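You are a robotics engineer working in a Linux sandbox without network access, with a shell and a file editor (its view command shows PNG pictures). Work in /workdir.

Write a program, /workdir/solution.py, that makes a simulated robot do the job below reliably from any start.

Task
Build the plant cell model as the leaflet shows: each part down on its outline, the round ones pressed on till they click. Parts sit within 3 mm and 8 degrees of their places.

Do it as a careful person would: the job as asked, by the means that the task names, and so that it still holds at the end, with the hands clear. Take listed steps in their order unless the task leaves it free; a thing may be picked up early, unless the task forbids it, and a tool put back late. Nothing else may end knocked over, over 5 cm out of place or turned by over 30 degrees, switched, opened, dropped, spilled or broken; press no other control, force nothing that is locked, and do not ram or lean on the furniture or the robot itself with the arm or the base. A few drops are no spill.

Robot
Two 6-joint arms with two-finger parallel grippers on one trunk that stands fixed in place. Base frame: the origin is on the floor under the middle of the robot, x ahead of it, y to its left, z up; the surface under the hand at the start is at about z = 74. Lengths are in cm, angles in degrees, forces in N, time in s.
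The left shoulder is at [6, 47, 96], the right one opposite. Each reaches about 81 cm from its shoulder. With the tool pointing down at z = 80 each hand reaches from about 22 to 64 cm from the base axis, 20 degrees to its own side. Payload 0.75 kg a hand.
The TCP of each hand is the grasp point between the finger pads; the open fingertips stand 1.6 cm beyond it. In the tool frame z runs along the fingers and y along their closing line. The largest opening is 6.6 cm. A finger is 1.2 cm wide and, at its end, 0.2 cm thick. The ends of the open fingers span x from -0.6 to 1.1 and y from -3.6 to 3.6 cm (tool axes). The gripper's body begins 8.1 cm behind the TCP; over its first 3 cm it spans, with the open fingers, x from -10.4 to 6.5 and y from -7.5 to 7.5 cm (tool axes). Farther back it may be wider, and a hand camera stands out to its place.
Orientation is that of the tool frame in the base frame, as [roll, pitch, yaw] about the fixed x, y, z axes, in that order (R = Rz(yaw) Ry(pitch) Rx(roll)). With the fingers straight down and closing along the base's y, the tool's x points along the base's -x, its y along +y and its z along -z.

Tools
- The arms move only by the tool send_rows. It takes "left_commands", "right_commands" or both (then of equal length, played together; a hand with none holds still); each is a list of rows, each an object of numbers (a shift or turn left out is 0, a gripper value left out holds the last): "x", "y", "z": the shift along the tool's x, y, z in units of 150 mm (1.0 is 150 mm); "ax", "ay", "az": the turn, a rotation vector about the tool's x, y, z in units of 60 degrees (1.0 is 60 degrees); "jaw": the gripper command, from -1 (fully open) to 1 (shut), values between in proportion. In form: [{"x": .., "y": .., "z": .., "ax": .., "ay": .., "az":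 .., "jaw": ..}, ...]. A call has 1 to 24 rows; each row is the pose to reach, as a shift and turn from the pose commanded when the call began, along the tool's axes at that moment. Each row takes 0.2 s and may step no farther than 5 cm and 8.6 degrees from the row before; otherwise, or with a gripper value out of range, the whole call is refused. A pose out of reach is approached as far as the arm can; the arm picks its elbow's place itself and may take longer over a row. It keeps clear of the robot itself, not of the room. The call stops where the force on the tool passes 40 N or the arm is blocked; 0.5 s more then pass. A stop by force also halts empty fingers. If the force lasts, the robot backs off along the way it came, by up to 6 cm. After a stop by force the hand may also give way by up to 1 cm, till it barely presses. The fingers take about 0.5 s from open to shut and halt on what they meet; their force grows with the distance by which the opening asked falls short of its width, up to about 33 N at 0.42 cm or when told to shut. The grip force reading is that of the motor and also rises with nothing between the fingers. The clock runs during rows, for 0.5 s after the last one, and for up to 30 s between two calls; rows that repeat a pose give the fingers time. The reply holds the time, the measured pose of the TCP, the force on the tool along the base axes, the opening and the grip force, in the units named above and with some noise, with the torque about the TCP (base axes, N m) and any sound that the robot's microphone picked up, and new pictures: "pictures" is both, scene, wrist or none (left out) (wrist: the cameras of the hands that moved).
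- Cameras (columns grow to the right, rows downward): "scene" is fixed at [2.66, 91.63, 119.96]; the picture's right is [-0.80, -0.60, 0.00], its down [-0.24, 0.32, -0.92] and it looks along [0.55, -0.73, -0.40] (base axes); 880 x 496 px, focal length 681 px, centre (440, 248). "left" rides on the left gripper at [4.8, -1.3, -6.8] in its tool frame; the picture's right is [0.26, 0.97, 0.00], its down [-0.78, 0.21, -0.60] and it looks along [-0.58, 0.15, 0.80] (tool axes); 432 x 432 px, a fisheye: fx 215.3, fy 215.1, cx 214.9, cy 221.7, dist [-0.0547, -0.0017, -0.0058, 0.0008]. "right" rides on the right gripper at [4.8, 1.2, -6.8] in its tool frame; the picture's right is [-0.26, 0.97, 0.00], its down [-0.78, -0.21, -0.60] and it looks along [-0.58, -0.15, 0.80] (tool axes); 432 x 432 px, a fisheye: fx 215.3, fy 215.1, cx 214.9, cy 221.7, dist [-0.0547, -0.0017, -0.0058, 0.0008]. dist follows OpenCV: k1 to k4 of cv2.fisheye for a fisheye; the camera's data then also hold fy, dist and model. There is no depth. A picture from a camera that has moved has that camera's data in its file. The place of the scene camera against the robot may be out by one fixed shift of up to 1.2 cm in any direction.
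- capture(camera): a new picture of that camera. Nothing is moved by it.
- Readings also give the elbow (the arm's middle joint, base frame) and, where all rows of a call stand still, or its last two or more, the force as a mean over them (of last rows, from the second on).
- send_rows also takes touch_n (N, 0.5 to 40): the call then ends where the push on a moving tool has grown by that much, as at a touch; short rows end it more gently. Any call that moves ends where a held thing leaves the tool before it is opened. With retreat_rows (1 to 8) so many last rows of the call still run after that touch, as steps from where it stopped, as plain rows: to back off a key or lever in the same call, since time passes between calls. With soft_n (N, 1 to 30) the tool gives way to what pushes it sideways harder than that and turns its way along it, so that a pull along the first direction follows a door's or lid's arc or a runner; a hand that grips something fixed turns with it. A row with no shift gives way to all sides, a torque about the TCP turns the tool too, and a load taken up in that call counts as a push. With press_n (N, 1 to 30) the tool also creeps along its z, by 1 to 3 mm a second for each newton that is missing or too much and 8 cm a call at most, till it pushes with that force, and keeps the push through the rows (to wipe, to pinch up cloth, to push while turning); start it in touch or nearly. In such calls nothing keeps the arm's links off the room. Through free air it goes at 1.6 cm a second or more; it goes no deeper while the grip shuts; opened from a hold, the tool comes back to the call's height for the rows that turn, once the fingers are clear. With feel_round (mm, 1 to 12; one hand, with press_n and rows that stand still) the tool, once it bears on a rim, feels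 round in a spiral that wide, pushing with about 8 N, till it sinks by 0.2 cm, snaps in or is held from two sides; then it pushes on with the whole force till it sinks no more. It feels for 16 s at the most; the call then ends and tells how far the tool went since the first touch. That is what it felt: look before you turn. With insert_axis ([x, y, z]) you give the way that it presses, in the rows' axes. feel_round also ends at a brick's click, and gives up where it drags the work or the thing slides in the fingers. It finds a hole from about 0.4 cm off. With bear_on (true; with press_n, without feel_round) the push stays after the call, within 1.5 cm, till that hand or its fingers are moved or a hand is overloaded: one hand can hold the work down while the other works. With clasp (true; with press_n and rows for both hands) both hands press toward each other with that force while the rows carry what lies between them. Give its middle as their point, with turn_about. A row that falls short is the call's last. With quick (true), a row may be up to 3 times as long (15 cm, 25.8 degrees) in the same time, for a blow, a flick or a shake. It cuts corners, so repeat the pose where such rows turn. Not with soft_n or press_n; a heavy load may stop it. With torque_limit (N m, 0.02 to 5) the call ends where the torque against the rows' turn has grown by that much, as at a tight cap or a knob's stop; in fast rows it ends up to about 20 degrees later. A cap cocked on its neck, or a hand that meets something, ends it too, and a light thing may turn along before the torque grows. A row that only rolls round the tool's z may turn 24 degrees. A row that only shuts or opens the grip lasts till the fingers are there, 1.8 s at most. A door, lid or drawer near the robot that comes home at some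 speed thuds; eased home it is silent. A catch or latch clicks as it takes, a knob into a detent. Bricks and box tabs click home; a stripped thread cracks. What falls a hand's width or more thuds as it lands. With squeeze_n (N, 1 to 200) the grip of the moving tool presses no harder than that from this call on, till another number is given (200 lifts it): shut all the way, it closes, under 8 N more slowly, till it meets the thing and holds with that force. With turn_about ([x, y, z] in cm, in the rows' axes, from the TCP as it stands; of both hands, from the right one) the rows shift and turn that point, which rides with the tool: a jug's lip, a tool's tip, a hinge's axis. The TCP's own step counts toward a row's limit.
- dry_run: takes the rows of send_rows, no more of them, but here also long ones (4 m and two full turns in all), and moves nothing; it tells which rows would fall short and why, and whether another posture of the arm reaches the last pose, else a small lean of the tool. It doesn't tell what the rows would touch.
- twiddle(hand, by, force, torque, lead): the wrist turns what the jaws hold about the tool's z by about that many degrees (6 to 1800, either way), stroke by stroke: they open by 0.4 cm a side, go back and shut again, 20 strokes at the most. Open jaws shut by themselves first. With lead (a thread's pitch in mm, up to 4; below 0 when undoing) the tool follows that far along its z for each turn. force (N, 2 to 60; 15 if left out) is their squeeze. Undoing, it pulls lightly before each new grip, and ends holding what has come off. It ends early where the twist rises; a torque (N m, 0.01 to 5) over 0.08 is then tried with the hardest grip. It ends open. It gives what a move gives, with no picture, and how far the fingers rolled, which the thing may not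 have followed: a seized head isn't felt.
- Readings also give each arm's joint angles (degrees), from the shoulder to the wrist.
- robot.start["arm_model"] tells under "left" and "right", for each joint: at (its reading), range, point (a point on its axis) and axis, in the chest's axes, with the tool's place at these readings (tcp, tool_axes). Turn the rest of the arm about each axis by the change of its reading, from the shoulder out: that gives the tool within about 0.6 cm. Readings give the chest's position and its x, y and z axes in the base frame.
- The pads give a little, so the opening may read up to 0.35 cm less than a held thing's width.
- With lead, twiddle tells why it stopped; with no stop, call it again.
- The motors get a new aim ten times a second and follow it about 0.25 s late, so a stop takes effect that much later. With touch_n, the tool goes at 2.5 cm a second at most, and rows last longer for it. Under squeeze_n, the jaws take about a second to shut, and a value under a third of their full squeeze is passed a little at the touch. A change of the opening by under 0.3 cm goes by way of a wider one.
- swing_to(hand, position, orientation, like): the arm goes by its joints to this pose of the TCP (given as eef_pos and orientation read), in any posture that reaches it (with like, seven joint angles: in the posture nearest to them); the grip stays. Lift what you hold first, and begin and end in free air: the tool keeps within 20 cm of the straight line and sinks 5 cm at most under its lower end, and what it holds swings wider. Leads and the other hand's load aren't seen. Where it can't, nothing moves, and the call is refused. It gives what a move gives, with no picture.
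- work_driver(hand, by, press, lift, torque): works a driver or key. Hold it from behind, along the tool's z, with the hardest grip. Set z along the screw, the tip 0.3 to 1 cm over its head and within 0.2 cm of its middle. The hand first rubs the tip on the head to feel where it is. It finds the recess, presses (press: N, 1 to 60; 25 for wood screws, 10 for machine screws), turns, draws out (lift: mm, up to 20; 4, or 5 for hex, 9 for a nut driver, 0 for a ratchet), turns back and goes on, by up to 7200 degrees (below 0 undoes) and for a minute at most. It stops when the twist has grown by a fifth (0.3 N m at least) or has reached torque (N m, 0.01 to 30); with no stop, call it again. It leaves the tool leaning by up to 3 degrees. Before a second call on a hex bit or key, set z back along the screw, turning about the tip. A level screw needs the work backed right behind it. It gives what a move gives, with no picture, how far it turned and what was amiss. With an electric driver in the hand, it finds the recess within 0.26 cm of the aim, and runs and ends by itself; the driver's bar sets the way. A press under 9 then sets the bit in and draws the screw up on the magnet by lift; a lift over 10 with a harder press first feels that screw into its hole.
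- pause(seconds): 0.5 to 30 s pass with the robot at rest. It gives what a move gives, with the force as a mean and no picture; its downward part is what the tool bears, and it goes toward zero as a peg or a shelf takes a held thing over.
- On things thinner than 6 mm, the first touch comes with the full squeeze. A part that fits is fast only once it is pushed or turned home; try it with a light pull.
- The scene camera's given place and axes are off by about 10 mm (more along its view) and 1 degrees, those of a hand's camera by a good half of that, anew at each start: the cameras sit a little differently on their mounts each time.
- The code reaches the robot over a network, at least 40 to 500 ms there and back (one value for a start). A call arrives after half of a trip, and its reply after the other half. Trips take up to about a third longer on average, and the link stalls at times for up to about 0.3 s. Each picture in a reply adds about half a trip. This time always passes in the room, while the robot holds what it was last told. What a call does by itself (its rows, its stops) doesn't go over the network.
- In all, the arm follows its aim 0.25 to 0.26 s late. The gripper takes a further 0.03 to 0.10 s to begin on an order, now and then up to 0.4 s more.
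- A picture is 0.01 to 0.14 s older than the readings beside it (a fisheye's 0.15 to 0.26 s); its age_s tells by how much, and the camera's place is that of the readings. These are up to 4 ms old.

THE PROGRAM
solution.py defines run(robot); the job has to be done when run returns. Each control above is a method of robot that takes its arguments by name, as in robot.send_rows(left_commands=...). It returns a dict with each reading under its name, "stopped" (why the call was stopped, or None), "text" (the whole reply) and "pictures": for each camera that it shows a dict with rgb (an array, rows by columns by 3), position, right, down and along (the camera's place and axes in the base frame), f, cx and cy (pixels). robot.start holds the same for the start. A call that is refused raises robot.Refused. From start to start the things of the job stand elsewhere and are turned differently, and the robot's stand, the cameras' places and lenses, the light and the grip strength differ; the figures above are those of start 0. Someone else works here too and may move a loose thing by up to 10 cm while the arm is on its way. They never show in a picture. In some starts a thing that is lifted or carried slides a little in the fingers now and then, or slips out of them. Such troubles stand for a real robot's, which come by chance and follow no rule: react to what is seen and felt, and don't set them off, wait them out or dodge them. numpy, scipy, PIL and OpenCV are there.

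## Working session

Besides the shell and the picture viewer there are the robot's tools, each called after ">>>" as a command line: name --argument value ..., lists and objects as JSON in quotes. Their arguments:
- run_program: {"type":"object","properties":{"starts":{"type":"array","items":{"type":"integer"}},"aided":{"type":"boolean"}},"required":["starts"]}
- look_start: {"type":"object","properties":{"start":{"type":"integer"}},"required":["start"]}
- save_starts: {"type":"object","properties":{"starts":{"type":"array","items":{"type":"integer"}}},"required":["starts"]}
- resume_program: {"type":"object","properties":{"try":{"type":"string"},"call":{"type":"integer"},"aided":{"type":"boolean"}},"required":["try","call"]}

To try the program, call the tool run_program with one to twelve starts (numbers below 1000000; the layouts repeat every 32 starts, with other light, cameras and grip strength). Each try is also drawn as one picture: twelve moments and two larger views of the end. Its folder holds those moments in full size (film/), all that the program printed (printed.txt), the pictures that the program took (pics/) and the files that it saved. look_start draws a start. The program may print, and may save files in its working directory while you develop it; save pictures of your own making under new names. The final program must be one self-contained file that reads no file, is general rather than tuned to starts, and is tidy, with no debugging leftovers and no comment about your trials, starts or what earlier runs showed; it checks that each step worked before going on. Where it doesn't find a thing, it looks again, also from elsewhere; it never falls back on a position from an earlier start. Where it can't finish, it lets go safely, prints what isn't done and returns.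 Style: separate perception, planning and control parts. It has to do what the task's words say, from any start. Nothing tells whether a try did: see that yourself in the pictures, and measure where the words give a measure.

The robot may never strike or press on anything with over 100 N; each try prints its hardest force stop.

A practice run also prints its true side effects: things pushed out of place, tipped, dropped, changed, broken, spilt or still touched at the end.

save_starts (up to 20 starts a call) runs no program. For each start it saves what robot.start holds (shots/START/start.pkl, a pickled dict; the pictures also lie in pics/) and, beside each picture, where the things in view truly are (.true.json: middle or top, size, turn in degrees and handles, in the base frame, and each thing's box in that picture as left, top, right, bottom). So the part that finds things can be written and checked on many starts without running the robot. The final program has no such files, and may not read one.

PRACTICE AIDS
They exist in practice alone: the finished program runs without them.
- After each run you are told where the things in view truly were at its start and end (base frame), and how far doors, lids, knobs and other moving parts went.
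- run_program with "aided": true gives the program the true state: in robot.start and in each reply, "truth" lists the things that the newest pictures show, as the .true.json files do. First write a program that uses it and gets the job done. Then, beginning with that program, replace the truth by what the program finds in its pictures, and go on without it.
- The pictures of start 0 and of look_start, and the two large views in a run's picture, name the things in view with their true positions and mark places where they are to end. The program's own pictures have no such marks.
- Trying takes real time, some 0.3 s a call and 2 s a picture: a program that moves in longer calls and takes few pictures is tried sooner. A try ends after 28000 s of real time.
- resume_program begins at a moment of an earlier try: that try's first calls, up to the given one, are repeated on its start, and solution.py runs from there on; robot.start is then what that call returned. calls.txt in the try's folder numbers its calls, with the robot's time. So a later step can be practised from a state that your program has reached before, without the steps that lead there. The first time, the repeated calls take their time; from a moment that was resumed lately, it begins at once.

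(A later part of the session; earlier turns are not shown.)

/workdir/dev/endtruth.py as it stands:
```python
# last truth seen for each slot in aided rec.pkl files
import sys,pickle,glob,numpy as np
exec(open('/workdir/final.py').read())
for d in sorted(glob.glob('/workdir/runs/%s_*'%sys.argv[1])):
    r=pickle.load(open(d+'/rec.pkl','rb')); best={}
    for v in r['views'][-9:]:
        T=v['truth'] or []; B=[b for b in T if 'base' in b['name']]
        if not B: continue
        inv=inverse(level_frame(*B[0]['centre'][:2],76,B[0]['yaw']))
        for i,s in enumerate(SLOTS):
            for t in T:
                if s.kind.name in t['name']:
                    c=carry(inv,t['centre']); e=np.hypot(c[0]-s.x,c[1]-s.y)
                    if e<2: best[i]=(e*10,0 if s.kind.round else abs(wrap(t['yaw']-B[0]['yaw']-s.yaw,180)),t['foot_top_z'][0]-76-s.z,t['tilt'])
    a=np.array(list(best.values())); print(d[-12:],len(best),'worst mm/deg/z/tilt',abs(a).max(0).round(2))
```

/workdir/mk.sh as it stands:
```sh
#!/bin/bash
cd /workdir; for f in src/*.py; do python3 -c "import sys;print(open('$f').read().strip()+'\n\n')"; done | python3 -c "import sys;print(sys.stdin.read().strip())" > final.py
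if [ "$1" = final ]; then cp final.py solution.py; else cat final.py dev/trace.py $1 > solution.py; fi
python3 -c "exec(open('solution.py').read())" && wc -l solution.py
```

```bash
cd /workdir; for s in 3 14; do echo "== $s"; grep -nE "DROPPING|DROPPED|ODD|SETBACK|not done|isn't done|Not done" runs/034_start$s/log.txt | cut -c1-260 | head -40; done; python3 dev/endtruth.py 034 | tail -30
```

```text
== 3
77: 134  303 SETBACK take the grip on the yellow reticulum didn't hold
117: 185  404 SETBACK take the grip on the golgi body didn't hold
121: 193  419 SETBACK take the grip on the golgi body didn't hold
129: 203  443 DROPPING golgi body
130: 204  446 DROPPED at (62.6,-41.0,80.12 y-33 l170) row 6 of 16
131: 206  449 SETBACK check the golgi body slipped out
237: 335  707 SETBACK take the chloroplast wasn't seen where it was
298: 405  834 ODD [('green chloroplast', [48.1, 4.1, 77.3], 26)]
300: 408  845 SETBACK take the chloroplast has moved
301: 408  845 ODD [('green chloroplast', [48.1, 4.1, 77.3], 26)]
304: 414  858 SETBACK take the fingers didn't get round the chloroplast
305: 414  858 ODD [('green chloroplast', [48.1, 4.1, 77.3], 26)]
308: 418  866 SETBACK take the chloroplast has moved
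309: 418  866 ODD [('green chloroplast', [48.1, 4.1, 77.3], 26)]
312: 424  878 SETBACK take the fingers didn't get round the chloroplast
329: 441  917 ODD [('green chloroplast', [48.1, 4.1, 77.3], 26)]
333: 446  936 SETBACK take the chloroplast doesn't rest as it seemed to
334: 446  936 ODD [('green chloroplast', [48.1, 4.1, 77.3], 26)]
338: 456  962 SETBACK take the grip on the chloroplast didn't hold
339: 456  962 ODD [('green chloroplast', [48.1, 4.1, 77.3], 25)]
341: 458  965 SETBACK take the chloroplast doesn't rest as it seemed to
342: 458  965 ODD [('green chloroplast', [48.0, 4.1, 77.3], 26)]
344: 461  976 SETBACK take the chloroplast has moved
345: 461  976 ODD [('green chloroplast', [48.0, 4.1, 77.3], 26)]
350: 470  993 SETBACK take the fingers didn't get round the chloroplast
367: 487 1032 ODD [('green chloroplast', [48.0, 4.1, 77.3], 26)]
371: 492 1051 SETBACK take the chloroplast has moved
372: 492 1051 ODD [('green chloroplast', [48.0, 4.1, 77.3], 26)]
375: 498 1064 SETBACK take the fingers didn't get round the chloroplast
376: 498 1064 ODD [('green chloroplast', [48.0, 4.1, 77.3], 26)]
379: 502 1071 SETBACK take the chloroplast has moved
380: 502 1071 ODD [('green chloroplast', [48.0, 4.1, 77.3], 26)]
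382: 504 1076 SETBACK take the chloroplast has moved
383: 504 1076 ODD [('green chloroplast', [48.0, 4.1, 77.3], 26)]
385: 506 1082 SETBACK take the chloroplast doesn't rest as it seemed to
402: 523 1122 ODD [('green chloroplast', [48.0, 4.1, 77.3], 26)]
405: 526 1132 SETBACK take the chloroplast has moved
406: 526 1132 ODD [('green chloroplast', [48.0, 4.1, 77.3], 26)]
413: 539 1156 SETBACK take the fingers didn't get round the chloroplast
414: 539 1156 ODD [('green chloroplast', [48.0, 4.1, 77.3], 26)]
== 14
340: 452  761 DROPPING nucleolus
341: 453  765 DROPPED at (51.3,19.0,82.17 y-135 l174) row 11 of 24
342: 455  767 SETBACK check the nucleolus slipped out
345: 463  782 SETBACK take the nucleolus doesn't rest as it seemed to
346: 463  782 ODD [('black nucleolus', [56.7, 24.6, 74.9], 153)]
348: 466  792 SETBACK take the nucleolus doesn't rest as it seemed to
349: 466  792 ODD [('black nucleolus', [56.7, 24.6, 74.9], 153)]
351: 468  796 SETBACK take the nucleolus doesn't rest as it seemed to
352: 468  796 ODD [('black nucleolus', [56.7, 24.6, 74.9], 153)]
354: 470  804 SETBACK take the nucleolus has moved
371: 488  842 ODD [('black nucleolus', [56.7, 24.6, 74.9], 153)]
374: 491  850 SETBACK take the nucleolus doesn't rest as it seemed to
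375: 491  850 ODD [('black nucleolus', [56.7, 24.6, 74.9], 153)]
377: 493  857 SETBACK take the nucleolus has moved
378: 493  857 ODD [('black nucleolus', [56.7, 24.6, 74.9], 153)]
380: 495  864 SETBACK take the nucleolus has moved
381: 495  864 ODD [('black nucleolus', [56.7, 24.6, 74.9], 153)]
383: 497  870 SETBACK take the nucleolus doesn't rest as it seemed to
384: 497  870 ODD [('black nucleolus', [56.7, 24.6, 74.9], 153)]
386: 499  875 SETBACK take the nucleolus has moved
403: 517  912 ODD [('black nucleolus', [56.7, 24.6, 74.9], 153)]
443: 555  972 SETBACK _sight the cell base or the held part has moved
445: 560  986 ODD [('black nucleolus', [39.9, 16.2, 82.1], 140)]
447: 563  993 SETBACK take the nucleolus wasn't seen where it was
448: 563  993 ODD [('black nucleolus', [48.8, 24.4, 74.8], 180)]
500: 616 1086 SETBACK _sight the cell base or the held part has moved
502: 619 1096 SETBACK set_down there is something under the nucleolus
504: 621 1102 SETBACK set_down there is something under the nucleolus
506: 623 1107 SETBACK set_down there is something under the nucleolus
508: 625 1112 SETBACK set_down there is something under the nucleolus
510: 627 1118 SETBACK set_down there is something under the nucleolus
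511: 630 1122 ODD [('black nucleolus', [39.7, 16.9, 82.3], 152)]
570: 692 1230 SETBACK run the nucleolus wouldn't go down
572: 696 1240 ODD [('black nucleolus', [40.1, 16.0, 81.8], 179)]
635: 767 1369 SETBACK _sight the cell base or the held part has moved
637: 770 1380 SETBACK set_down there is something under the nucleolus
639: 772 1385 SETBACK set_down there is something under the nucleolus
641: 774 1390 SETBACK set_down there is something under the nucleolus
643: 776 1396 SETBACK set_down there is something under the nucleolus
645: 778 1401 SETBACK set_down there is something under the nucleolus
s/034_start0 15 worst mm/deg/z/tilt [1.54 2.   0.   0.  ]
/034_start11 15 worst mm/deg/z/tilt [1. 1. 0. 0.]
/034_start14 13 worst mm/deg/z/tilt [1.47 0.   0.   0.  ]
/034_start17 15 worst mm/deg/z/tilt [1. 0. 0. 0.]
/034_start19 15 worst mm/deg/z/tilt [0.88 1.   0.   0.  ]
s/034_start2 15 worst mm/deg/z/tilt [1.23 1.   0.   0.  ]
/034_start23 15 worst mm/deg/z/tilt [1.77 1.   0.   0.  ]
s/034_start3 11 worst mm/deg/z/tilt [10.83  1.    0.   26.  ]
s/034_start5 15 worst mm/deg/z/tilt [1.23 1.   0.   0.  ]
s/034_start6 15 worst mm/deg/z/tilt [1.26 1.   0.   0.  ]
s/034_start8 15 worst mm/deg/z/tilt [1.3 1.  0.  0. ]
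s/034_start9 15 worst mm/deg/z/tilt [1.18 1.   0.   0.  ]
```

```bash
cd /workdir; cat src/00_head.py src/10_kit.py src/34_part.py src/36_find.py
```

```text
"""Builds the plant cell model in the leaflet's order, by sight of the two hand cameras.

The arms are first calibrated on the cell base and the table is mapped. The base is drawn nearer if its slots are hard
to reach. Each part is then taken, lined up over its outline, lowered onto its rib or pressed onto its peg, and checked.

Lengths are in cm, angles in degrees, forces in N. Poses are 4 x 4 matrices, in the robot's base frame unless said
otherwise; "the base" is the cell base, and a part's frame lies in its foot.
"""
import itertools
from copy import copy
from dataclasses import dataclass, field, replace
from functools import cached_property

import cv2
import numpy as np
from scipy.ndimage import gaussian_filter1d
from scipy.optimize import linear_sum_assignment
from scipy.spatial.transform import Rotation


# ======================================================================
# The kit, as the leaflet shows it
# ======================================================================

@dataclass(frozen=True)
class Kind:
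    """A kind of part, with the height of its dome or the border and step of the plate on its top.

    Ink is the colour of its printed outline. Its tint (redness and blueness against wood) runs from deep to pale with
    the glare on it; bloom is how much wider it looks in pictures than it is. It can topple over by some angles; it
    then has another form, which is described like a kind. Tipped back so far, it falls onto its foot when let go, or
    from upside down onto its side.
    """
    name: str
    length: float
    width: float
    height: float
    ink: tuple
    deep: tuple
    pale: tuple
    brightness: tuple = (-1.6, 1.0)
    dome: float = 0.0
    plate: tuple = ()
    bloom: float = 0.997
    topples: tuple = (90, 180)
    tip_back: int = 68
    tipped: int = 0
    upright: object = None

    @property
    def kind(self):
        return self.upright or self

    @property
    def forms(self):
        """The ways in which such a part can rest: upright, or tipped over toward x with its length along y."""
        return [self] + [replace(self, length=self.width if angle == 180 else self.height, width=self.length,
                                 height=self.height if angle == 180 else self.width, tipped=angle, upright=self)
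                         for angle in self.topples]

    @property
    def stance(self):
        """The pose of the part's foot in this form's frame, which lies on the ground under its middle."""
        axes = turn((0, self.tipped, 0)) @ level_axes(90 * bool(self.tipped))
        return frame((0, 0, self.height / 2) - axes[:, 2] * self.kind.height / 2, axes)

    @property
    def period(self):
        """The turn about the vertical after which it counts as the same again."""
        return 360 if self.tipped else 180

    @property
    def rocking(self):
        """By how much it may rest tipped more or less than that."""
        return 4.0 if self.tipped else 0.3

    @property
    def round(self):
        return self.length == self.width

    @property
    def tint(self):
        return np.r_[np.add(self.deep, self.pale) / 2, 0.12 * sum(self.brightness) * (self.dome > 0)]

    @property
    def grip_heights(self):
        """How far above the part's foot the fingertips may stay, each with its cost; the usual one comes first."""
        if self.dome:
            return (0.38, 0), (0.58, 1.0)
        return ((0.8, 0), (1.35, 0.7)) if self.plate else ((0.62, 0), (1.2, 4.0))

    @property
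    def grip_height(self):
        return self.grip_heights[0][0]

    @property
    def power(self):
        """The exponent of the superellipse that is its outline."""
        return 2.0 if self.round else 2.55


STARCH = Kind("starch grain", 2.2, 2.2, 2.04, dome=1.05, bloom=1.012, topples=(90, 115), tip_back=84,
              ink=(225, 222, 195), deep=(-0.1, 0.15), pale=(-0.17, 0.28), brightness=(-0.4, 1.0))
VESICLE = Kind("vesicle", 1.6, 1.6, 1.84, dome=0.73, bloom=0.99, topples=(90,),
               ink=(175, 55, 40), deep=(0.82, 0.12), pale=(0.64, -0.06))
YELLOW = Kind("yellow reticulum", 4.4, 1.9, 1.73, ink=(220, 185, 55), deep=(0.06, -1.1), pale=(-0.02, -0.28))
TEAL = Kind("teal reticulum", 5.7, 2.2, 1.79, ink=(45, 120, 110), deep=(-0.85, 0.26), pale=(-0.52, 0.27))
GOLGI = Kind("golgi body", 4.7, 2.7, 1.8, ink=(210, 115, 130), deep=(0.33, 0.43), pale=(0.13, 0.44))
MITO = Kind("mitochondrion", 3.3, 1.7, 1.72, ink=(215, 125, 45), deep=(0.42, -0.62), pale=(0.07, 0.04))
CHLORO = Kind("chloroplast", 4.0, 2.1, 1.72, ink=(70, 135, 50), deep=(-0.8, -0.45), pale=(-0.48, 0.04))
NUCLEUS = Kind("nucleus", 5.0, 5.0, 2.2, plate=(0.47, 0.3), topples=(),
               ink=(110, 65, 125), deep=(0.12, 0.75), pale=(-0.04, 0.57))
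NUCLEOLUS = Kind("nucleolus", 1.8, 1.8, 1.76, dome=0.82, bloom=0.975, topples=(90, 115), tip_back=84,
                 ink=(30, 25, 35), deep=(0.02, 0.16), pale=(-0.05, 0.37), brightness=(-2.5, -0.6))
VACUOLE = Kind("vacuole", 9.6, 5.2, 2.57, plate=(0.46, 0.15), topples=(),
               ink=(85, 140, 180), deep=(-0.62, 0.56), pale=(-0.42, 0.45))
KINDS = (STARCH, VESICLE, YELLOW, TEAL, GOLGI, MITO, CHLORO, NUCLEUS, NUCLEOLUS, VACUOLE)


@dataclass(frozen=True)
class Slot:
    """A part's place in the frame of the cell base's floor."""
    step: int
    kind: Kind
    x: float
    y: float
    yaw: float = 0.0
    z: float = 0.0

    @property
    def pose(self):
        return level_frame(self.x, self.y, self.z, self.yaw)


SLOTS = (
    Slot(2, STARCH, -3.6, 3.6), Slot(2, VESICLE, -3.4, -4.2), Slot(2, VESICLE, 11.0, -5.5),
    Slot(3, YELLOW, -6.6, -7.7), Slot(3, TEAL, -8.8, -3.6, -8),
    Slot(4, GOLGI, 0.8, -6.6, 10),
    Slot(5, MITO, -10.0, 7.2, 30), Slot(5, MITO, 1.8, 6.4, 20), Slot(5, MITO, 7.2, -6.8, -12),
    Slot(6, CHLORO, -4.2, 7.5, 8), Slot(6, CHLORO, 7.8, 6.6, -15), Slot(6, CHLORO, 11.3, 0.0, 90),
    Slot(7, NUCLEUS, -8.6, 1.8),
    Slot(8, NUCLEOLUS, -8.6, 1.8, z=NUCLEUS.height),
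    Slot(9, VACUOLE, 3.2, 0.0),
)

BASE_HALF = (15.0, 11.0)
BASE_CORNER = 3.05
RIM_WIDTH = 0.91
RIM_HEIGHT = 0.59
FLOOR_HEIGHT = 2.0
FLOOR_COLOUR = np.array([212.0, 210.0, 145.0])
TABLE_Z = 74.0
FLOOR_Z = TABLE_Z + FLOOR_HEIGHT
WIDEST_GAP = 6.6
GRIP_POINT = np.array([0.3, 0.0, 1.0])


# ======================================================================
# Perception: the parts
# ======================================================================

class Shape:
    """A form's convex body, resting on the plane z = 0, and its outline in pictures."""

    RING = 48
    BEVEL = (0.12, 0.12)

    def __init__(self, form):
        kind = self.kind = form.kind
        a, b, top = kind.bloom * kind.length / 2, kind.bloom * kind.width / 2, kind.height
        if kind.dome:
            slope = np.radians(np.arange(0, 90, 9))
            levels = [(0, 0), *zip(a * (1 - np.cos(slope)), top - kind.dome * (1 - np.sin(slope)))]
        else:
            border, step = kind.plate or self.BEVEL
            levels = [(0, 0), (0, top - step), (border, top)]
        ovals = [oval(a - inset, b - inset, kind.power, self.RING) for inset, _ in levels]
        rings = [carry(form.stance, ring + (0, 0, z)) for (ring, _), (_, z) in zip(ovals, levels)]
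        tangents, axis = [along @ form.stance[:3, :3].T for _, along in ovals], form.stance[:3, 2]
        faces = 1 if kind.dome else 2
        self.cloud, self.plate, self.plate_tangents = np.vstack(rings), rings[-1][::2], tangents[-1][::2]
        self.brim, self.brim_tangents = np.vstack(rings[:faces]), np.vstack(tangents[:faces])
        self.face_normals = np.repeat([-axis, axis][:faces], self.RING, 0)
        self.wall = np.tile((rings[0] + rings[1]) / 2, (faces, 1))
        self.wall_normals = np.cross(self.brim_tangents, axis)
        sole = lattice(1.0, 0.1, np.diag([a - 0.25, b - 0.2, 0])[:2])
        sole = sole[np.hypot(sole[:, 0] / (a - 0.25), sole[:, 1] / (b - 0.2)) < 1]
        self.sole = carry(form.stance, sole)
        self.socket = (abs(sole[:, 0]) < (0.25 if kind.dome else 0.41 * a)) & (abs(sole[:, 1]) < 0.26)

    def outline(self, pose, count=64):
        """Points and tangents of the silhouette, for a pose in the camera."""
        seen = carry(pose, self.cloud)
        ahead = unit(seen.mean(0))
        across = unit(np.cross(ahead, (0, 1, 0.01)))
        flat = np.c_[seen @ across, seen @ np.cross(ahead, across)] / np.maximum(seen @ ahead, 0.1)[:, None]
        hull = cv2.convexHull(flat.astype(np.float32), returnPoints=False)[:, 0]
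        hull = np.r_[hull, hull[0]]
        along = np.r_[0, np.cumsum(np.linalg.norm(np.diff(flat[hull], axis=0), axis=1))]
        marks = np.linspace(0, along[-1], count, endpoint=False)
        points = np.stack([np.interp(marks, along, column) for column in self.cloud[hull].T], 1)
        return points, unit(np.roll(points, -1, 0) - np.roll(points, 1, 0))

    def crease(self, pose):
        """Which points on the brims of the flat foot and top lie inside the silhouette."""
        sight = unit(inverse(pose)[:3, 3] - self.brim)
        return np.minimum((sight * self.wall_normals).sum(1), (sight * self.face_normals).sum(1)) > 0.2

    def edges(self, pose, count=64):
        """The silhouette, the crease, and the edge of the pale plate that some parts have on top."""
        crease, plate = self.crease(pose), (unit(inverse(pose)[:3, 3] - self.plate)[:, 2] > 0.3) & bool(self.kind.plate)
        pieces = (self.outline(pose, count), (self.brim[crease], self.brim_tangents[crease]),
                  (self.plate[plate], self.plate_tangents[plate]))
        return [np.vstack(column) for column in zip(*pieces)]

    def measure(self, view, pose, reach, above=-1.0):
        """The visible edges above a height on the part, sought within a reach in pixels."""
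        points, tangents = self.edges(pose)
        pixels, normals = edge_normals(view.lens, pose, points, tangents)
        use = view.is_clear(pixels) | (view.lens.in_field(pixels) & view.before_fingers(pixels, carry(pose, points)))
        use &= points[:, 2] > above
        points, pixels, normals = points[use], pixels[use], normals[use]
        if not use.any():
            return Edges(points, normals, pixels, np.zeros(0))
        offsets = np.arange(-reach - 3, reach + 3.1, 0.5)
        steepness = np.linalg.norm(gaussian_filter1d(profiles(view.rgb, pixels, normals, offsets), 1.5, 1, 1), axis=2)
        match = view.edginess(pixels + offsets[:, None, None] * normals, normals).T
        merit = np.sqrt(steepness) * np.maximum(match, 0) * np.exp(-0.3 * np.square(offsets / reach))
        index = merit[:, 6:-6].argmax(1) + 6
        found = pixels + (offsets[0] + 0.5 * peak_near(steepness, index))[:, None] * normals
        return Edges(points, normals, found, np.clip(match[np.arange(len(index)), index], 0, 1) ** 2)

    def search(self, view, poses, shifts, above=-1.0):
        """Of all the poses in the camera, each with all the shifts, the one whose edges and colour match best."""
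        colouring = view.colouring(self.kind)
        best, best_score = poses[0], -np.inf
        for pose in poses:
            points, tangents = self.edges(pose, 36)
            weights = np.where(points[:, 2] > 0.5, 1.0, 0.5 * (points[:, 2] > above))
            pixels = view.lens.pixels(carry(pose, points) + shifts[:, None])
            match = view.edginess(pixels, edge_normals(view.lens, pose, points, tangents)[1])
            ring = pixels[:, :36]
            spokes = ring - ring.mean(1, keepdims=True)
            filling = sample(colouring, ring - 0.25 * spokes) - sample(colouring, ring + 0.25 * spokes)
            clear = view.is_clear(pixels)
            scores = np.where(clear, match, 0.3) @ weights / weights.sum() + 0.5 * (filling * clear[:, :36]).mean(1)
            wall = self.wall[self.crease(pose)][::2]
            if len(wall):
                wall = view.lens.pixels(carry(pose, wall) + shifts[:, None])
                scores += 0.4 * np.where(view.is_clear(wall), sample(colouring, wall) - 0.7, 0).mean(1)
            if scores.max() > best_score:
                best, best_score = shifted(pose, shifts[scores.argmax()]), scores.max()
        return best, best_score

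    def fit(self, view, guess, spread, above=-1.0):
        """Refines a pose in the camera that is good to a few pixels, held to the guess within a spread."""
        pose = guess
        for reach in (3.5, 2.5, 1.5, 1.5):
            edges = self.measure(view, pose, reach, above)
            pose, hits = fit_edges(view.lens, pose, edges, reach / 2.2, guess, spread)
        clear = view.is_clear(edges.found)
        return Fit(pose, int((hits & clear).sum()), max(clear.sum(), 20))

    def socket_support(self, view, pose):
        """From -0.35 to 0.35: whether the foot is seen to be plain but for its socket; 0 if it is turned away."""
        facing = unit(inverse(pose)[:3, 3] - self.sole.mean(0)) @ self.face_normals[0]
        pixels = view.lens.pixels(carry(pose, self.sole))
        clear, support = view.is_clear(pixels), -0.2
        if clear.mean() > 0.8:
            colours, socket = sample(view.log, pixels[None, clear])[0], self.socket[clear]
            slopes = np.c_[pixels[clear], np.ones(len(colours))]
            marks = np.square(colours - slopes @ np.linalg.lstsq(slopes[~socket], colours[~socket], rcond=None)[0])
            support = 0.25 * np.log(np.clip(marks[socket].mean() / (4 * marks[~socket].mean() + 1e-9), 0.25, 4))
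        return support * np.clip((facing - 0.3) / 0.2, 0, 1)

    def tints(self, view, pose):
        """The tints at points spread within the silhouette."""
        pixels = view.lens.pixels(carry(pose, self.outline(pose, 24)[0]))
        middle = pixels.mean(0)
        within = middle + (pixels - middle) * np.array([0.25, 0.5, 0.65, 0.8])[:, None, None]
        return sample(view.tint, within)[view.is_clear(within)]


SHAPES = {form: Shape(form) for kind in KINDS for form in kind.forms}


@dataclass(eq=False)
class Part:
    """A loose part, with the form in which it rests, that form's pose in the room, and how sure that sighting is."""
    form: Kind
    pose: np.ndarray
    sureness: float = 1.0
    failed_grips: list = field(default_factory=list)

    @property
    def kind(self):
        return self.form.kind

    @property
    def middle(self):
        return carry(self.pose, (0, 0, self.form.height / 2))

    @property
    def body(self):
        return carry(self.pose, SHAPES[self.form].cloud)

    def among(self, parts, reach):
        """The last of some parts that is of this one's kind and within reach of it, or None."""
        near = [part for part in parts if part.kind == self.kind and apart(part.pose, self.pose) < reach]
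        return near[-1] if near else None

    def bears(self, point):
        """Whether something at that point would stand on the part's plate."""
        x, y, _ = carry(inverse(self.pose), point)
        return bool(self.kind.plate) and np.hypot(x / self.kind.length, y / self.kind.width) < 0.45

    def move_to(self, pose):
        """Takes a newly seen pose, the way round that is nearest to the old one."""
        twist_round = wrap(yaw_of(inverse(self.pose) @ pose))
        back = twist_round if self.form.round else twist_round - wrap(twist_round, self.form.period)
        self.pose = pose @ frame(axes=level_axes(-back))
        if lean_of(self.pose) < 3:
            self.pose = levelled(self.pose, self.pose[2, 3])

    def footprint(self, margin=0.0):
        """Points whose convex hull, seen from above, is the part grown by a margin."""
        body = self.body
        return body + margin * unit((body - self.middle) * (1, 1, 0))


def come_to_rest(form, pose, ground):
    """A part let go at a pose; it settles in the nearest of its forms."""
    foot = pose @ form.stance
    form = min(form.kind.forms, key=lambda other: abs(other.tipped - lean_of(foot)))
    pose = foot @ inverse(form.stance)
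    return Part(form, levelled(pose, ground(pose[:3, 3])))


def tint_miss(kind, tints):
    """How far tints are from those that a kind of part shows."""
    span = np.subtract(kind.deep, kind.pale)
    rest = tints[..., :2] - kind.pale
    rest = rest - np.clip(rest @ span / (span @ span), 0, 1)[..., None] * span
    shade = tints[..., 2] - np.clip(tints[..., 2], *kind.brightness)
    return np.sqrt(np.square(rest).sum(-1) + np.square(0.4 * shade)) / max(np.linalg.norm(kind.tint[:2]) / 0.4, 1)


def is_wood(tints):
    """Wood keeps its hue in shade and glare, which only deepen or pale it."""
    paleness = tints[..., 1]
    return ((abs(tints[..., 0] + 0.4 * paleness) < 0.085) & (paleness > -0.25) & (paleness < 0.17)
            & (tints[..., 2] > -1.0))


def is_floor(tints):
    return (np.linalg.norm(tints[..., :2] - View.FLOOR_TINT[:2], axis=-1) < 0.13) & (tints[..., 2] > -1.0)


class PartFinder:
    """Finds the loose parts in one view: spots of their colour first, then their outline round each spot."""

    SCALE = 3.0
    BEAM_EDGE = 19.0

    def __init__(self, view, ground):
        self.view, self.base, self.ground = view, view.base, ground
        eye = view.pose[:3, 3]
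        self.grid = level_grid(eye, max(1.45 * (eye[2] - TABLE_Z), 20), TABLE_Z + 1.5, self.SCALE)
        on_base = off_base(self.base, self.grid) < 0
        self.grid[on_base, 2] += FLOOR_HEIGHT
        self.tint, self.seen = view.from_above(view.tint, self.grid)
        self.seen &= self.grid[..., 0] > self.BEAM_EDGE

    def _blurred(self, radius):
        weight = self.seen.astype(np.float32)
        total, count = (cv2.GaussianBlur(image, (0, 0), radius * self.SCALE)
                        for image in (self.tint * weight[..., None], weight))
        return total / np.maximum(count, 1e-3)[..., None]

    def spots(self, kind, most=8):
        inner, outer = self._blurred(0.22 * kind.width), self._blurred(0.7 * kind.width + 0.5)
        contrast = ((inner - outer) @ unit(kind.tint) * (tint_miss(kind, inner) < 0.17) * self.seen).astype(np.float32)
        size = 2 * int(kind.length * self.SCALE / 2) + 1
        peaks = contrast >= np.maximum(cv2.dilate(contrast, np.ones((size, size))), 0.12 * np.linalg.norm(kind.tint))
        return self.grid[peaks][np.argsort(-contrast[peaks])[:most]]

    def _surround(self, view, shape, pose):
        """The share of bare ground round an outline."""
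        pixels = view.lens.pixels(carry(pose, shape.outline(pose, 24)[0]))
        per_cm = view.lens.focal[0] / np.linalg.norm(pose[:3, 3])
        ring = pixels + unit(pixels - pixels.mean(0)) * per_cm * np.array([0.6, 1.0])[:, None, None]
        tints = sample(view.tint, ring)[view.is_clear(ring)]
        near_base = off_base(self.base, (view.pose @ pose)[:3, 3]) < 1
        return (is_wood(tints) | (is_floor(tints) & near_base)).sum() / max(len(tints), 12)

    def _sighting(self, form, spot, yaws):
        """The part in that form that fits round a spot, or None."""
        view, shape, kind = self.view.toward(spot), SHAPES[form], form.kind
        foot = np.r_[(spot + 0.7 * unit(spot - view.pose[:3, 3]))[:2], self.ground(spot)]
        poses = inverse(view.pose) @ frame(foot, level_axes(yaws[:1] if form.round else yaws))
        step = max(0.17, 2 * np.linalg.norm(poses[0, :3, 3]) / view.lens.focal[0])
        rough, score = shape.search(view, poses, lattice(1.3 + 0.1 * kind.length, step, view.pose[:2, :3]))
        if score < 0.3:
            return None
        fit = shape.fit(view, rough, (0.6, 0.6, 0.35, 0.3, form.rocking, 8))
        tints = shape.tints(view, fit.pose)
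        if len(tints) < 40:
            return None
        misses = {other: tint_miss(other, tints.mean(0)) for other in KINDS}
        colour = np.exp(-np.square(misses[kind] / 0.15)) * (misses[kind] < min(misses.values()) + 0.04)
        near = np.interp(np.linalg.norm(fit.pose[:3, 3]), (14, 17), (0.85, 0))
        alone = np.interp(self._surround(view, shape, fit.pose), (0.3, 0.75), (near, 1))
        return Part(form, view.pose @ fit.pose, fit.support * colour * alone)

    def _toppled_sightings(self, spot, known):
        """How a known part might lie toppled round a spot; only a close view tells that anew, best by its socket."""
        view = self.view.toward(spot)
        close = np.linalg.norm(spot - view.pose[:3, 3]) < 20
        sectors = np.arange(0, 360, 12).reshape(6, -1) if close else ()
        guesses = [(form, yaws, 0.9) for form in known.kind.forms[1:] for yaws in sectors]
        if known.form.tipped:
            guesses.append((known.form, yaw_of(known.pose) + np.arange(-12, 13, 6), 1.2))
        for form, yaws, trust in guesses:
            if part := self._sighting(form, spot, yaws):
                socket = close * SHAPES[form].socket_support(view, inverse(view.pose) @ part.pose)
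                part.sureness *= trust + socket
                if part.sureness > 0.4 and trust + socket > 0.8:
                    yield part

    def find(self, kinds, expected):
        """The parts of some kinds that the view shows, also looked for where some are expected."""
        spots = [(kind, spot) for kind in kinds for spot in self.spots(kind)]
        spots += [(part.kind, part.middle) for part in expected
                  if all(kind != part.kind or np.linalg.norm((spot - part.middle)[:2]) > 1 for kind, spot in spots)]
        parts = [self._sighting(kind, spot, np.arange(0, 180, 12)) for kind, spot in spots]
        for kind, spot in spots:
            if known := Part(kind, frame(spot)).among(expected, 2):
                parts += self._toppled_sightings(spot, known)
        return distinct([part for part in parts if part and part.sureness >= 0.3])


def shows(view, part):
    """Whether a part would be in plain sight."""
    near = apart(part.pose, view.pose) < 1.2 * (view.pose[2, 3] - TABLE_Z)
    return near and view.toward(part.middle).is_clear(view.pixels(part.body[::8])).mean() > 0.85


def distinct(parts):
    """The surest of the sightings at each place."""
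    kept = []
    for part in sorted(parts, key=lambda part: -part.sureness):
        if all(np.linalg.norm((part.middle - other.middle)[:2]) > 0.5 * (part.kind.width + other.kind.width)
               for other in kept):
            kept.append(part)
    return kept


def slid_in_sight(pose, camera, height):
    """A pose moved to another height along the line in which a camera sees it."""
    sight = raised(pose, 1)[:3, 3] - camera[:3, 3]
    return shifted(pose, sight * (height - pose[2, 3]) / sight[2])


def drawn_to_height(pose, camera, height):
    """A sighting moved part of the way to a height, along the line of sight, in which it is least sure."""
    sight = unit(raised(pose, 1)[:3, 3] - camera[:3, 3])
    return shifted(pose, sight * sight[2] * np.clip(height - pose[2, 3], -0.35, 0.35) / (sight[2] ** 2 + 0.6))


def standing_level(seen, mapped):
    """The likeliest level for a part to stand on, from its height as seen and the map's."""
    levels = np.array([TABLE_Z, TABLE_Z + Terrain.TRAY_FLOOR, max(mapped, TABLE_Z + Terrain.TRAY_FLOOR)])
    return levels[abs(levels - 0.6 * seen - 0.4 * mapped).argmin()]


def refit_standing(view, form, guess, ground, reach, yaws=(0,)):
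    """The pose in the room, and the support, of a part that rests within reach of a guess, at about a height."""
    view, shape, into_camera = view.toward(guess[:3, 3]), SHAPES[form], inverse(view.pose)
    shifts, results = lattice(reach, 0.12, guess[:3, :2].T @ view.pose[:3, :3]), []
    for rise in (-0.25, 0, 0.25, 0.5):
        seen = into_camera @ slid_in_sight(guess, view.pose, ground + rise)
        turned = seen @ frame(axes=level_axes((0,) if form.round else yaws))
        for near in (shifts, shifts[np.linalg.norm(shifts, axis=1) < 0.3]):
            rough, score = shape.search(view, turned, near)
            fit = shape.fit(view, rough, (0.4, 0.4, 0.15, 0.3, 0.3, 6))
            pose = view.pose @ fit.pose
            surprise = 0.4 * (pose[2, 3] - ground - 0.1) ** 2 + 0.1 * apart(pose, view.pose @ seen) ** 2
            results.append((fit.support + 0.3 * score - surprise, pose, fit.support))
    return max(results, key=lambda result: result[0])[1:]


def refit_held(view, kind, held):
    """The pose in the tool, and the support, of a held part that may have slid, swung or turned square in the grip."""
    shape, from_tool, pivot = SHAPES[kind], inverse(view.fingers.mount), frame(GRIP_POINT)
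    above, skew = -1.0 if kind.dome else 0.5, 0 if kind.round else wrap(heading_of(inverse(held)), 90)

    def moved(step):
        return pivot @ twist(step) @ inverse(pivot) @ held

    def play(shift, swing, roll):
        steps = np.diag([shift, 0.03 + 0.003 * abs(skew), shift, roll, swing, 0])[:5]
        return np.array([twist_of(inverse(held) @ moved(step)) for step in steps]
                        + [(0, 0, 0, 0, 0, roll + 0.2 + 0.2 * abs(skew))])

    fit = shape.fit(view, from_tool @ held, play(0.07, 0.6, 0.3), above)
    for swings, enough in (((0, -5, 5, -10, 10), 0.76), ((-16, 16, -22, 22, -28, 28, -34, 34), 0.83)):
        if fit.support < 0.75:
            swung = [from_tool @ moved((0, 0, 0, 0, swing, 0)) @ frame(axes=level_axes(yaw))
                     for swing in swings for yaw in np.linspace(0, skew, int(abs(skew) / 4) + 1)]
            rough, _ = shape.search(view, swung, lattice(1.0, 0.1, from_tool[:3, [0, 2]].T), above)
            slid = shape.fit(view, rough, play(0.2, 2, 1.5), above)
            fit = slid if slid.support > max(fit.support + 0.15, enough) else fit
    return view.fingers.mount @ fit.pose, fit.support


def seat_support(view, kind, seat):
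    """From 0 to 1: how plainly a view shows a part right at a pose in the room."""
    shape = SHAPES[kind]
    fit = shape.fit(view, inverse(view.pose) @ seat, (0.05, 0.05, 0.03, 0.2, 0.2, 1), above=0.6)
    tints = shape.tints(view, fit.pose)
    there = is_floor(tints).sum() < 0.5 * len(tints) or kind is STARCH
    return fit.support * (there and apart(view.pose @ fit.pose, seat) < 0.25)
```

```bash
cd /workdir; cat src/85_handling.py src/90_main.py
```

```text
# ======================================================================
# Control: handling the parts
# ======================================================================

class Slipped(Setback):
    """A part has left the hand."""


class Jammed(Setback):
    """A part won't go on its slot as it is held."""


@dataclass
class Load:
    """A part in a hand: the form in which it was taken, that form's pose in the tool, the opening, and where it was."""
    arm: Arm
    form: Kind
    held: np.ndarray
    width: float
    origin: np.ndarray

    @property
    def pose(self):
        return self.arm.tool @ self.held

    @property
    def foot(self):
        return self.held[:3, 3]

    @property
    def points(self):
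        return carry(self.held, SHAPES[self.form].cloud[::4])

    @property
    def body(self):
        return carry(self.pose, SHAPES[self.form].cloud)

    @property
    def lost(self):
        return self.arm.gap < min(self.width, self.form.width) - 0.7

    def tool_for(self, pose):
        return pose @ inverse(self.held)

    def miss(self, pose):
        """The twist from a pose to where the part is."""
        return twist_of(inverse(pose) @ self.pose)


class Handling:
    """Taking, carrying and setting down one part; each step checks itself and raises Setback if it fails."""

    ABOVE = 4.0

    def __init__(self, hands):
        self.hands, self.bench = hands, hands.bench

    def take(self, pick):
        arm, part, form = pick.arm, pick.part, pick.part.form
        planned = part.pose
        part.failed_grips.append((heading_of(planned @ pick.grip), pick.height))
        self.hands.go(arm, raised(planned @ pick.grip, self.ABOVE), pick.gap)
        if not self.bench.confirm(part, self.hands.look(arm)):
            raise Setback(f"the {form.name} wasn't seen where it was")
        if part.form != form:
            raise Setback(f"the {form.name} doesn't rest as it seemed to")
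        if apart(part.pose, planned) > 1.0 or abs(yaw_of(inverse(planned) @ part.pose)) > 12:
            part.failed_grips.pop()
            raise Setback(f"the {form.name} has moved")
        if apart(part.pose @ pick.grip, arm.tool) > 0.4:
            arm.move(raised(part.pose @ pick.grip, self.ABOVE - 1), free=True)
        try:
            self._surround(pick)
            return self._close_on(pick)
        except Setback:
            arm.grip(pick.gap)
            arm.move(raised(arm.tool, self.ABOVE))
            raise

    def _surround(self, pick):
        """Brings the open fingers down round the part, correcting by sight."""
        arm, part, form = pick.arm, pick.part, pick.part.form
        ground = self.bench.ground(part.middle)
        room = np.array((0.14, 0.25, 0.23) if form.dome else (0.3, 0.25, 0.3))
        arrived = arm.move(part.pose @ pick.grip, step=1.0)
        for attempt, leniency in enumerate((1, 1.2, 1.4, 1.7)):
            if attempt:
                arrived = arm.settle(part.pose @ pick.grip, GRIP_POINT, 0.06, tries=2)
            pose, support = refit_standing(self.hands.look(arm), form, part.pose, ground, 0.7, (-6, 0, 6))
            if support < 0.5:
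                part.sureness = 0.4
            if support < 0.5 or not arrived:
                break
            level = part.pose[2, 3] if attempt else standing_level(pose[2, 3], ground)
            part.move_to(drawn_to_height(pose, arm.camera, level))
            miss = carry(arm.tool, GRIP_POINT) - carry(part.pose @ pick.grip, GRIP_POINT) + (0, 0, 0.06)
            if (abs(miss @ level_axes(heading_of(arm.tool))) < leniency * room).all():
                return
        raise Setback(f"the fingers didn't get round the {form.name}")

    def _close_on(self, pick):
        """Shuts the fingers gently, and firmly only once the part is seen to sit well between them."""
        arm, part, form = pick.arm, pick.part, pick.part.form
        arm.grip(0, squeeze=8)
        planned, skew = inverse(pick.grip), wrap(heading_of(pick.grip), 90)
        width = form.length if abs(planned[1, 0]) > 0.7 and not form.round else form.width
        before = inverse(arm.tool) @ part.pose
        guess = arm.tool @ shifted(before, (0, -before[1, 3], 0))
        pose, support = refit_standing(self.hands.look(arm), form, guess, self.bench.ground(part.middle), 0.5,
                                       np.arange(min(skew, 0) - 8, max(skew, 0) + 9, 4))
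        held = inverse(arm.tool) @ pose
        along, across, depth = abs(held - planned)[:3, 3]
        if support > 0.5:
            part.move_to(pose)
            play = 0.35 if form.round or form.tipped else 0.8
            if along < play and across < 0.2 and depth < 0.45 and abs(arm.gap - width) < 0.3:
                arm.grip(0)
                if -0.4 < arm.gap - width < 0.15:
                    self.bench.parts.remove(part)
                    return Load(arm, form, held, arm.gap, pose)
        raise Setback(f"the grip on the {form.name} didn't hold")

    def check(self, load):
        """Raises Slipped if the part is no longer between the fingers."""
        if "left the tool" in (load.arm.stopped or ""):
            load.arm.grip(0)
        if load.lost:
            self.bench.note_fallen(come_to_rest(load.form, load.pose, self.bench.ground))
            load.arm.grip(load.width + 1.5)
            raise Slipped(f"the {load.form.name} slipped out")

    def carry(self, load, pose):
        try:
            self.hands.go(load.arm, load.tool_for(pose), load=load.points)
        finally:
            self.check(load)

    def release(self, load):
        arm = load.arm
        arm.grip(min(arm.gap + 1.1, WIDEST_GAP))
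        arm.move(raised(arm.tool, self.ABOVE))

    def press_again(self, load, slot):
        """Presses a round part down where it sits; it counts as placed unless it pops off as it is let go."""
        load.arm.nudge(load.tool_for(raised(load.pose, -0.4)), load.foot, free=False)
        clicks = self.hands.ear.clicks
        self.release(load)
        self.bench.placed.append(slot)
        if self.hands.ear.clicks < clicks:
            self.bench.reopen(slot)

    def set_down(self, load, pose):
        self.carry(load, raised(pose, 1.8))
        load.arm.move(load.tool_for(raised(pose, -0.2)), step=0.5)
        self.check(load)
        if load.pose[2, 3] > pose[2, 3] + 1.3:
            raise Setback(f"there is something under the {load.form.name}")
        self._let_go(load)

    def abandon(self, load):
        """Lowers the part onto whatever is under it, and leaves it there."""
        foot = load.pose[:3, 3]
        load.arm.move(raised(load.arm.tool, self.bench.ground(foot) - foot[2]), step=0.5)
        self._let_go(load)

    def _let_go(self, load):
        self.bench.parts.append(come_to_rest(load.form, load.pose, self.bench.ground))
        self.release(load)

    def pull_base(self, pull):
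        arm, start = pull.arm, pull.start
        self.hands.go(arm, raised(start @ pull.grip, self.ABOVE), PullPlanner.GAP)
        base = self.hands.find_base(arm)
        if apart(base, start) > 1.5:
            raise Setback("the cell base isn't where it was")
        arm.move(raised(base @ pull.grip, 2), free=True)
        arm.move(base @ pull.grip, step=0.7)
        arm.grip(0)
        if arm.gap > RIM_WIDTH - 0.5:
            grip = inverse(self.bench.base) @ arm.tool
            arm.move(shifted(arm.tool, (-pull.distance, 0, 0)), step=1.0)
            self.bench.base = levelled(arm.tool @ inverse(grip), FLOOR_Z)
            arm.move(arm.tool)
        arm.grip(PullPlanner.GAP)
        arm.move(raised(arm.tool, self.ABOVE + 3))
        if self.hands.find_base(arm)[0, 3] > pull.end[0, 3] + 3:
            raise Setback("the cell base didn't come along")


class Fitting:
    """Puts a held part on its slot: over it by sight, down by feel, and home till it clicks if it is round."""

    HIGH = 3.2
    HOVER = 1.2
    TRIES = 6
    PLAIN_TRIES = 3

    def __init__(self, handling, load, slot, pose):
        self.handling, self.hands, self.bench = handling, handling.hands, handling.bench
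        self.load, self.arm, self.slot = load, load.arm, slot
        self.goal, self.place = pose, inverse(self.bench.base) @ pose
        self.entry = 0.65 if slot.kind.round else 0.55
        self.clicks_before = self.hands.ear.clicks

    def run(self):
        self.handling.carry(self.load, raised(self.goal, self.HIGH))
        self._sight()
        for attempt in range(self.TRIES):
            self._line_up()
            if self._snap_on(attempt) if self.slot.kind.round else self._lay_on(attempt):
                self.handling.release(self.load)
                return self._verify()
            self._back_off()
        raise Jammed(f"the {self.slot.kind.name} wouldn't go down")

    def _sight(self):
        """Looks at the held part and at the base; either may have moved so far that a new plan is needed."""
        load, wanted = self.load, self.load.tool_for(self.goal)
        self.handling.check(load)
        view = self.hands.look(self.arm)
        load.held = refit_held(view, load.form, load.held)[0]
        view.cover(load.body)
        base = self.hands.see_base(view)
        if base is None:
            self.hands.find_base(self.arm, load)
            raise Setback("the cell base wasn't in sight")
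        self.goal = base @ self.place
        change = twist_of(inverse(wanted) @ load.tool_for(self.goal))
        if np.linalg.norm(change[:3]) > 2 or np.linalg.norm(change[3:]) > 8:
            raise Setback("the cell base or the held part has moved")

    @property
    def _height(self):
        return self.load.miss(self.goal)[2]

    @property
    def _held_up(self):
        return self._height > self.HOVER + 0.4

    @property
    def _hover(self):
        """Where the part waits so as to sink squarely onto its peg or rib."""
        above = np.clip(self._height, self.HOVER - 0.15, self.HOVER + 0.1) - self.entry
        return shifted(raised(self.goal, self.entry), above * self.arm.sinking_way(self.load.foot))

    def _line_up(self):
        load = self.load
        for _ in range(4):
            if not self.arm.settle(load.tool_for(self._hover), load.foot, 0.05, tries=4):
                self.handling.check(load)
                raise Setback(f"the {self.arm.side} hand was stopped over the cell base")
            self._sight()
            if apart(load.pose, self._hover) < 0.07 and abs(load.miss(self.goal)[5]) < 1 and not self._held_up:
                break
        if apart(load.pose, self._hover) > 0.3 or self._held_up:
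            raise Setback(f"the {load.form.name} can't be brought over its place")

    def _enter(self):
        """Lowers the part, and presses it down if it passes over its peg or rib."""
        self.clicks_before = self.hands.ear.clicks
        self.arm.sink(self.load.foot, self._height - 0.2)
        if -0.2 < self._height - self.entry < 0 and not self._clicked:
            self.arm.sink(self.load.foot, 0.3)
        self.handling.check(self.load)
        if self._height > self.entry - 0.15 and not self._clicked:
            return False
        home = raised(self.goal, -0.4 if self.slot.kind.round else -0.25)
        self.arm.nudge(self.load.tool_for(home), self.load.foot, free=False)
        self.handling.check(self.load)
        return True

    @property
    def _clicked(self):
        return self.hands.ear.clicks > self.clicks_before

    def _snap_on(self, attempt):
        if (self._enter() or attempt >= self.PLAIN_TRIES) and not self._clicked:
            self.arm.feel_in(12 + 2 * attempt)
        return self._clicked

    def _lay_on(self, attempt):
        if not self._enter():
            if attempt < self.PLAIN_TRIES:
                return False
            self.arm.feel_in(5)
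        self._sight()
        miss = self.load.miss(self.goal)
        return np.linalg.norm(miss[:2]) < 0.15 + 0.02 * attempt and miss[2] < 0.35 and np.linalg.norm(miss[3:5]) < 7

    def _back_off(self):
        arm = self.arm
        if not arm.aim_known:
            arm.move(raised(arm.tool, self.HIGH))
            arm.swing(arm.tool)
        else:
            arm.move(raised(arm.tool, max(self.HOVER - self._height, 0.5)), step=0.5)
        self._sight()

    def _verify(self):
        """Books the part as placed if it has clicked and stayed so, or is seen on its outline."""
        slot = self.slot
        self.bench.placed.append(slot)
        if slot.kind.round and self._clicked:
            return
        view = self.hands.look(self.arm)
        base = self.hands.see_base(view)
        if slot.kind.round or seat_support(view, slot.kind, self.goal if base is None else base @ self.place) < 0.6:
            self.bench.reopen(slot)
# ======================================================================
# The job
# ======================================================================

class Builder:
    """Goes through the leaflet's steps, trying each one anew after a setback."""

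    TRIES = 5

    def __init__(self, robot):
        self.hands = Hands(robot)
        self.arms, self.bench = self.hands.arms, self.hands.bench
        self.survey, self.handling = Survey(self.hands), Handling(self.hands)
        self.weighed_base = None

    def _persist(self, step, *arguments):
        for _ in range(self.TRIES):
            try:
                return step(*arguments)
            except Setback as setback:
                last = setback
        raise last

    def _take(self, part, route):
        pick = route.pick(part, self.hands.active)
        if pick.cost == np.inf:
            part.sureness = 0.3
            raise Setback(f"the {part.kind.name} is out of reach")
        return self.handling.take(pick)

    def _move_part(self, part, slot, pull=None):
        """Takes a part once, and puts it on its slot or at least nearer to that."""
        route = plan_route(self.arms, self.bench, slot, part.form, part, pull)
        load, jammed = self._take(part, route), False
        for attempt in range(6):
            put = route.put(load.arm, load.held, to_goal=attempt < 3 and not jammed)
            try:
                if put.cost == np.inf:
                    return self.handling.set_down(load, load.origin)
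                if put.on_slot:
                    return Fitting(self.handling, load, slot, put.pose).run()
                return self.handling.set_down(load, put.pose)
            except Slipped:
                raise
            except Setback as setback:
                jammed |= isinstance(setback, Jammed)
                route = plan_route(self.arms, self.bench, slot, load.form, pull=pull)
        self.handling.abandon(load)

    def _clear_way(self, pull):
        """Sets aside the parts that the base would push along."""
        for _ in range(self.TRIES):
            for part in pull.blockers(self.bench):
                slots = [slot for slot in self.bench.open_slots if slot.kind == part.kind]
                self._move_part(part, min(slots, key=lambda slot: apart(self.bench.base @ slot.pose, part.pose)), pull)
            self.survey.look_over(pull)
            if not pull.blockers(self.bench):
                return
        raise Setback("the way for the cell base didn't get clear")

    def _bring_base_in_reach(self):
        """Draws the base nearer if that pays; weighed anew whenever the base turns out to have moved."""
        if self.weighed_base is not None and apart(self.weighed_base, self.bench.base) < 3:
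            return
        for kind in KINDS:
            self.survey.look_for(kind)
        pull = PullPlanner(self.arms, self.bench).best()
        if pull.distance:
            self._clear_way(pull)
            self.handling.pull_base(pull)
        self.weighed_base = self.bench.base

    def _press_popped(self, latest):
        """While fewer round parts are home than placed, presses them again, beginning next to the latest slot."""
        bench, ear = self.bench, self.hands.ear
        topmost = {(slot.x, slot.y): slot for slot in bench.round_slots_filled}.values()
        for slot in sorted(topmost, key=lambda slot: apart(slot.pose, latest.pose)):
            if ear.clicks < len(bench.round_slots_filled):
                part = bench.reopen(slot)
                load = self._persist(self._take, part, Route(self.arms, bench, slot, part.form, part))
                self.handling.press_again(load, slot)
        ear.clicks = len(bench.round_slots_filled)

    def _advance(self, slot):
        """Brings a part to a slot, or one grip nearer to it."""
        self._persist(self._bring_base_in_reach)
        self.survey.look_for(slot.kind)
        if not self.bench.loose(slot.kind):
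            raise Setback(f"no {slot.kind.name} was found")
        self._move_part(choose_part(self.arms, self.bench, slot), slot)
        self._press_popped(slot)

    def _fill(self, slot):
        """If a slot takes many tries, the table is mapped and the base's place weighed anew."""
        failure = Setback(f"the {slot.kind.name} didn't get to its place")
        for attempt in range(5 * self.TRIES):
            if attempt and attempt % self.TRIES == 0:
                self._persist(self.survey.map_table)
                self.weighed_base = None
            try:
                self._advance(slot)
            except Setback as setback:
                failure = setback
            if slot in self.bench.placed:
                return
        raise failure

    def build(self):
        self._persist(self.hands.wake)
        self._persist(self.survey.calibrate)
        self._persist(self.survey.map_table)
        for _ in range(len(SLOTS) + self.TRIES):
            self._fill(self.bench.open_slots[0])
            if not self.bench.open_slots:
                self._persist(self.survey.inspect)
            if not self.bench.open_slots:
                return

    def withdraw(self):
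        self._persist(self.hands.park)


def run(robot):
    builder = Builder(robot)
    for stage in (builder.build, builder.withdraw):
        try:
            stage()
        except Setback as setback:
            print(f"Stopped, because {setback}.")
    if builder.bench.open_slots:
        print("Not in place:", ", ".join(slot.kind.name for slot in builder.bench.open_slots))
```

```bash
cd /workdir; ./mk.sh; python3 dev/lint.py; ./mk.sh final
```

```text
2666 solution.py
lines 2578 over120: []
no docstring: []
['# The kit, as the leaflet shows it', '# Geometry', '# Perception: pictures', '# Perception: the cell base', '# Perception: the parts', '# Perception: the table', '# Perception: what is known of the table', "# The arms' geometry and its calibration", '# Planning', '# Control: one arm', '# Control: looking round', '# Control: handling the parts', '# The job']
2577 solution.py
```

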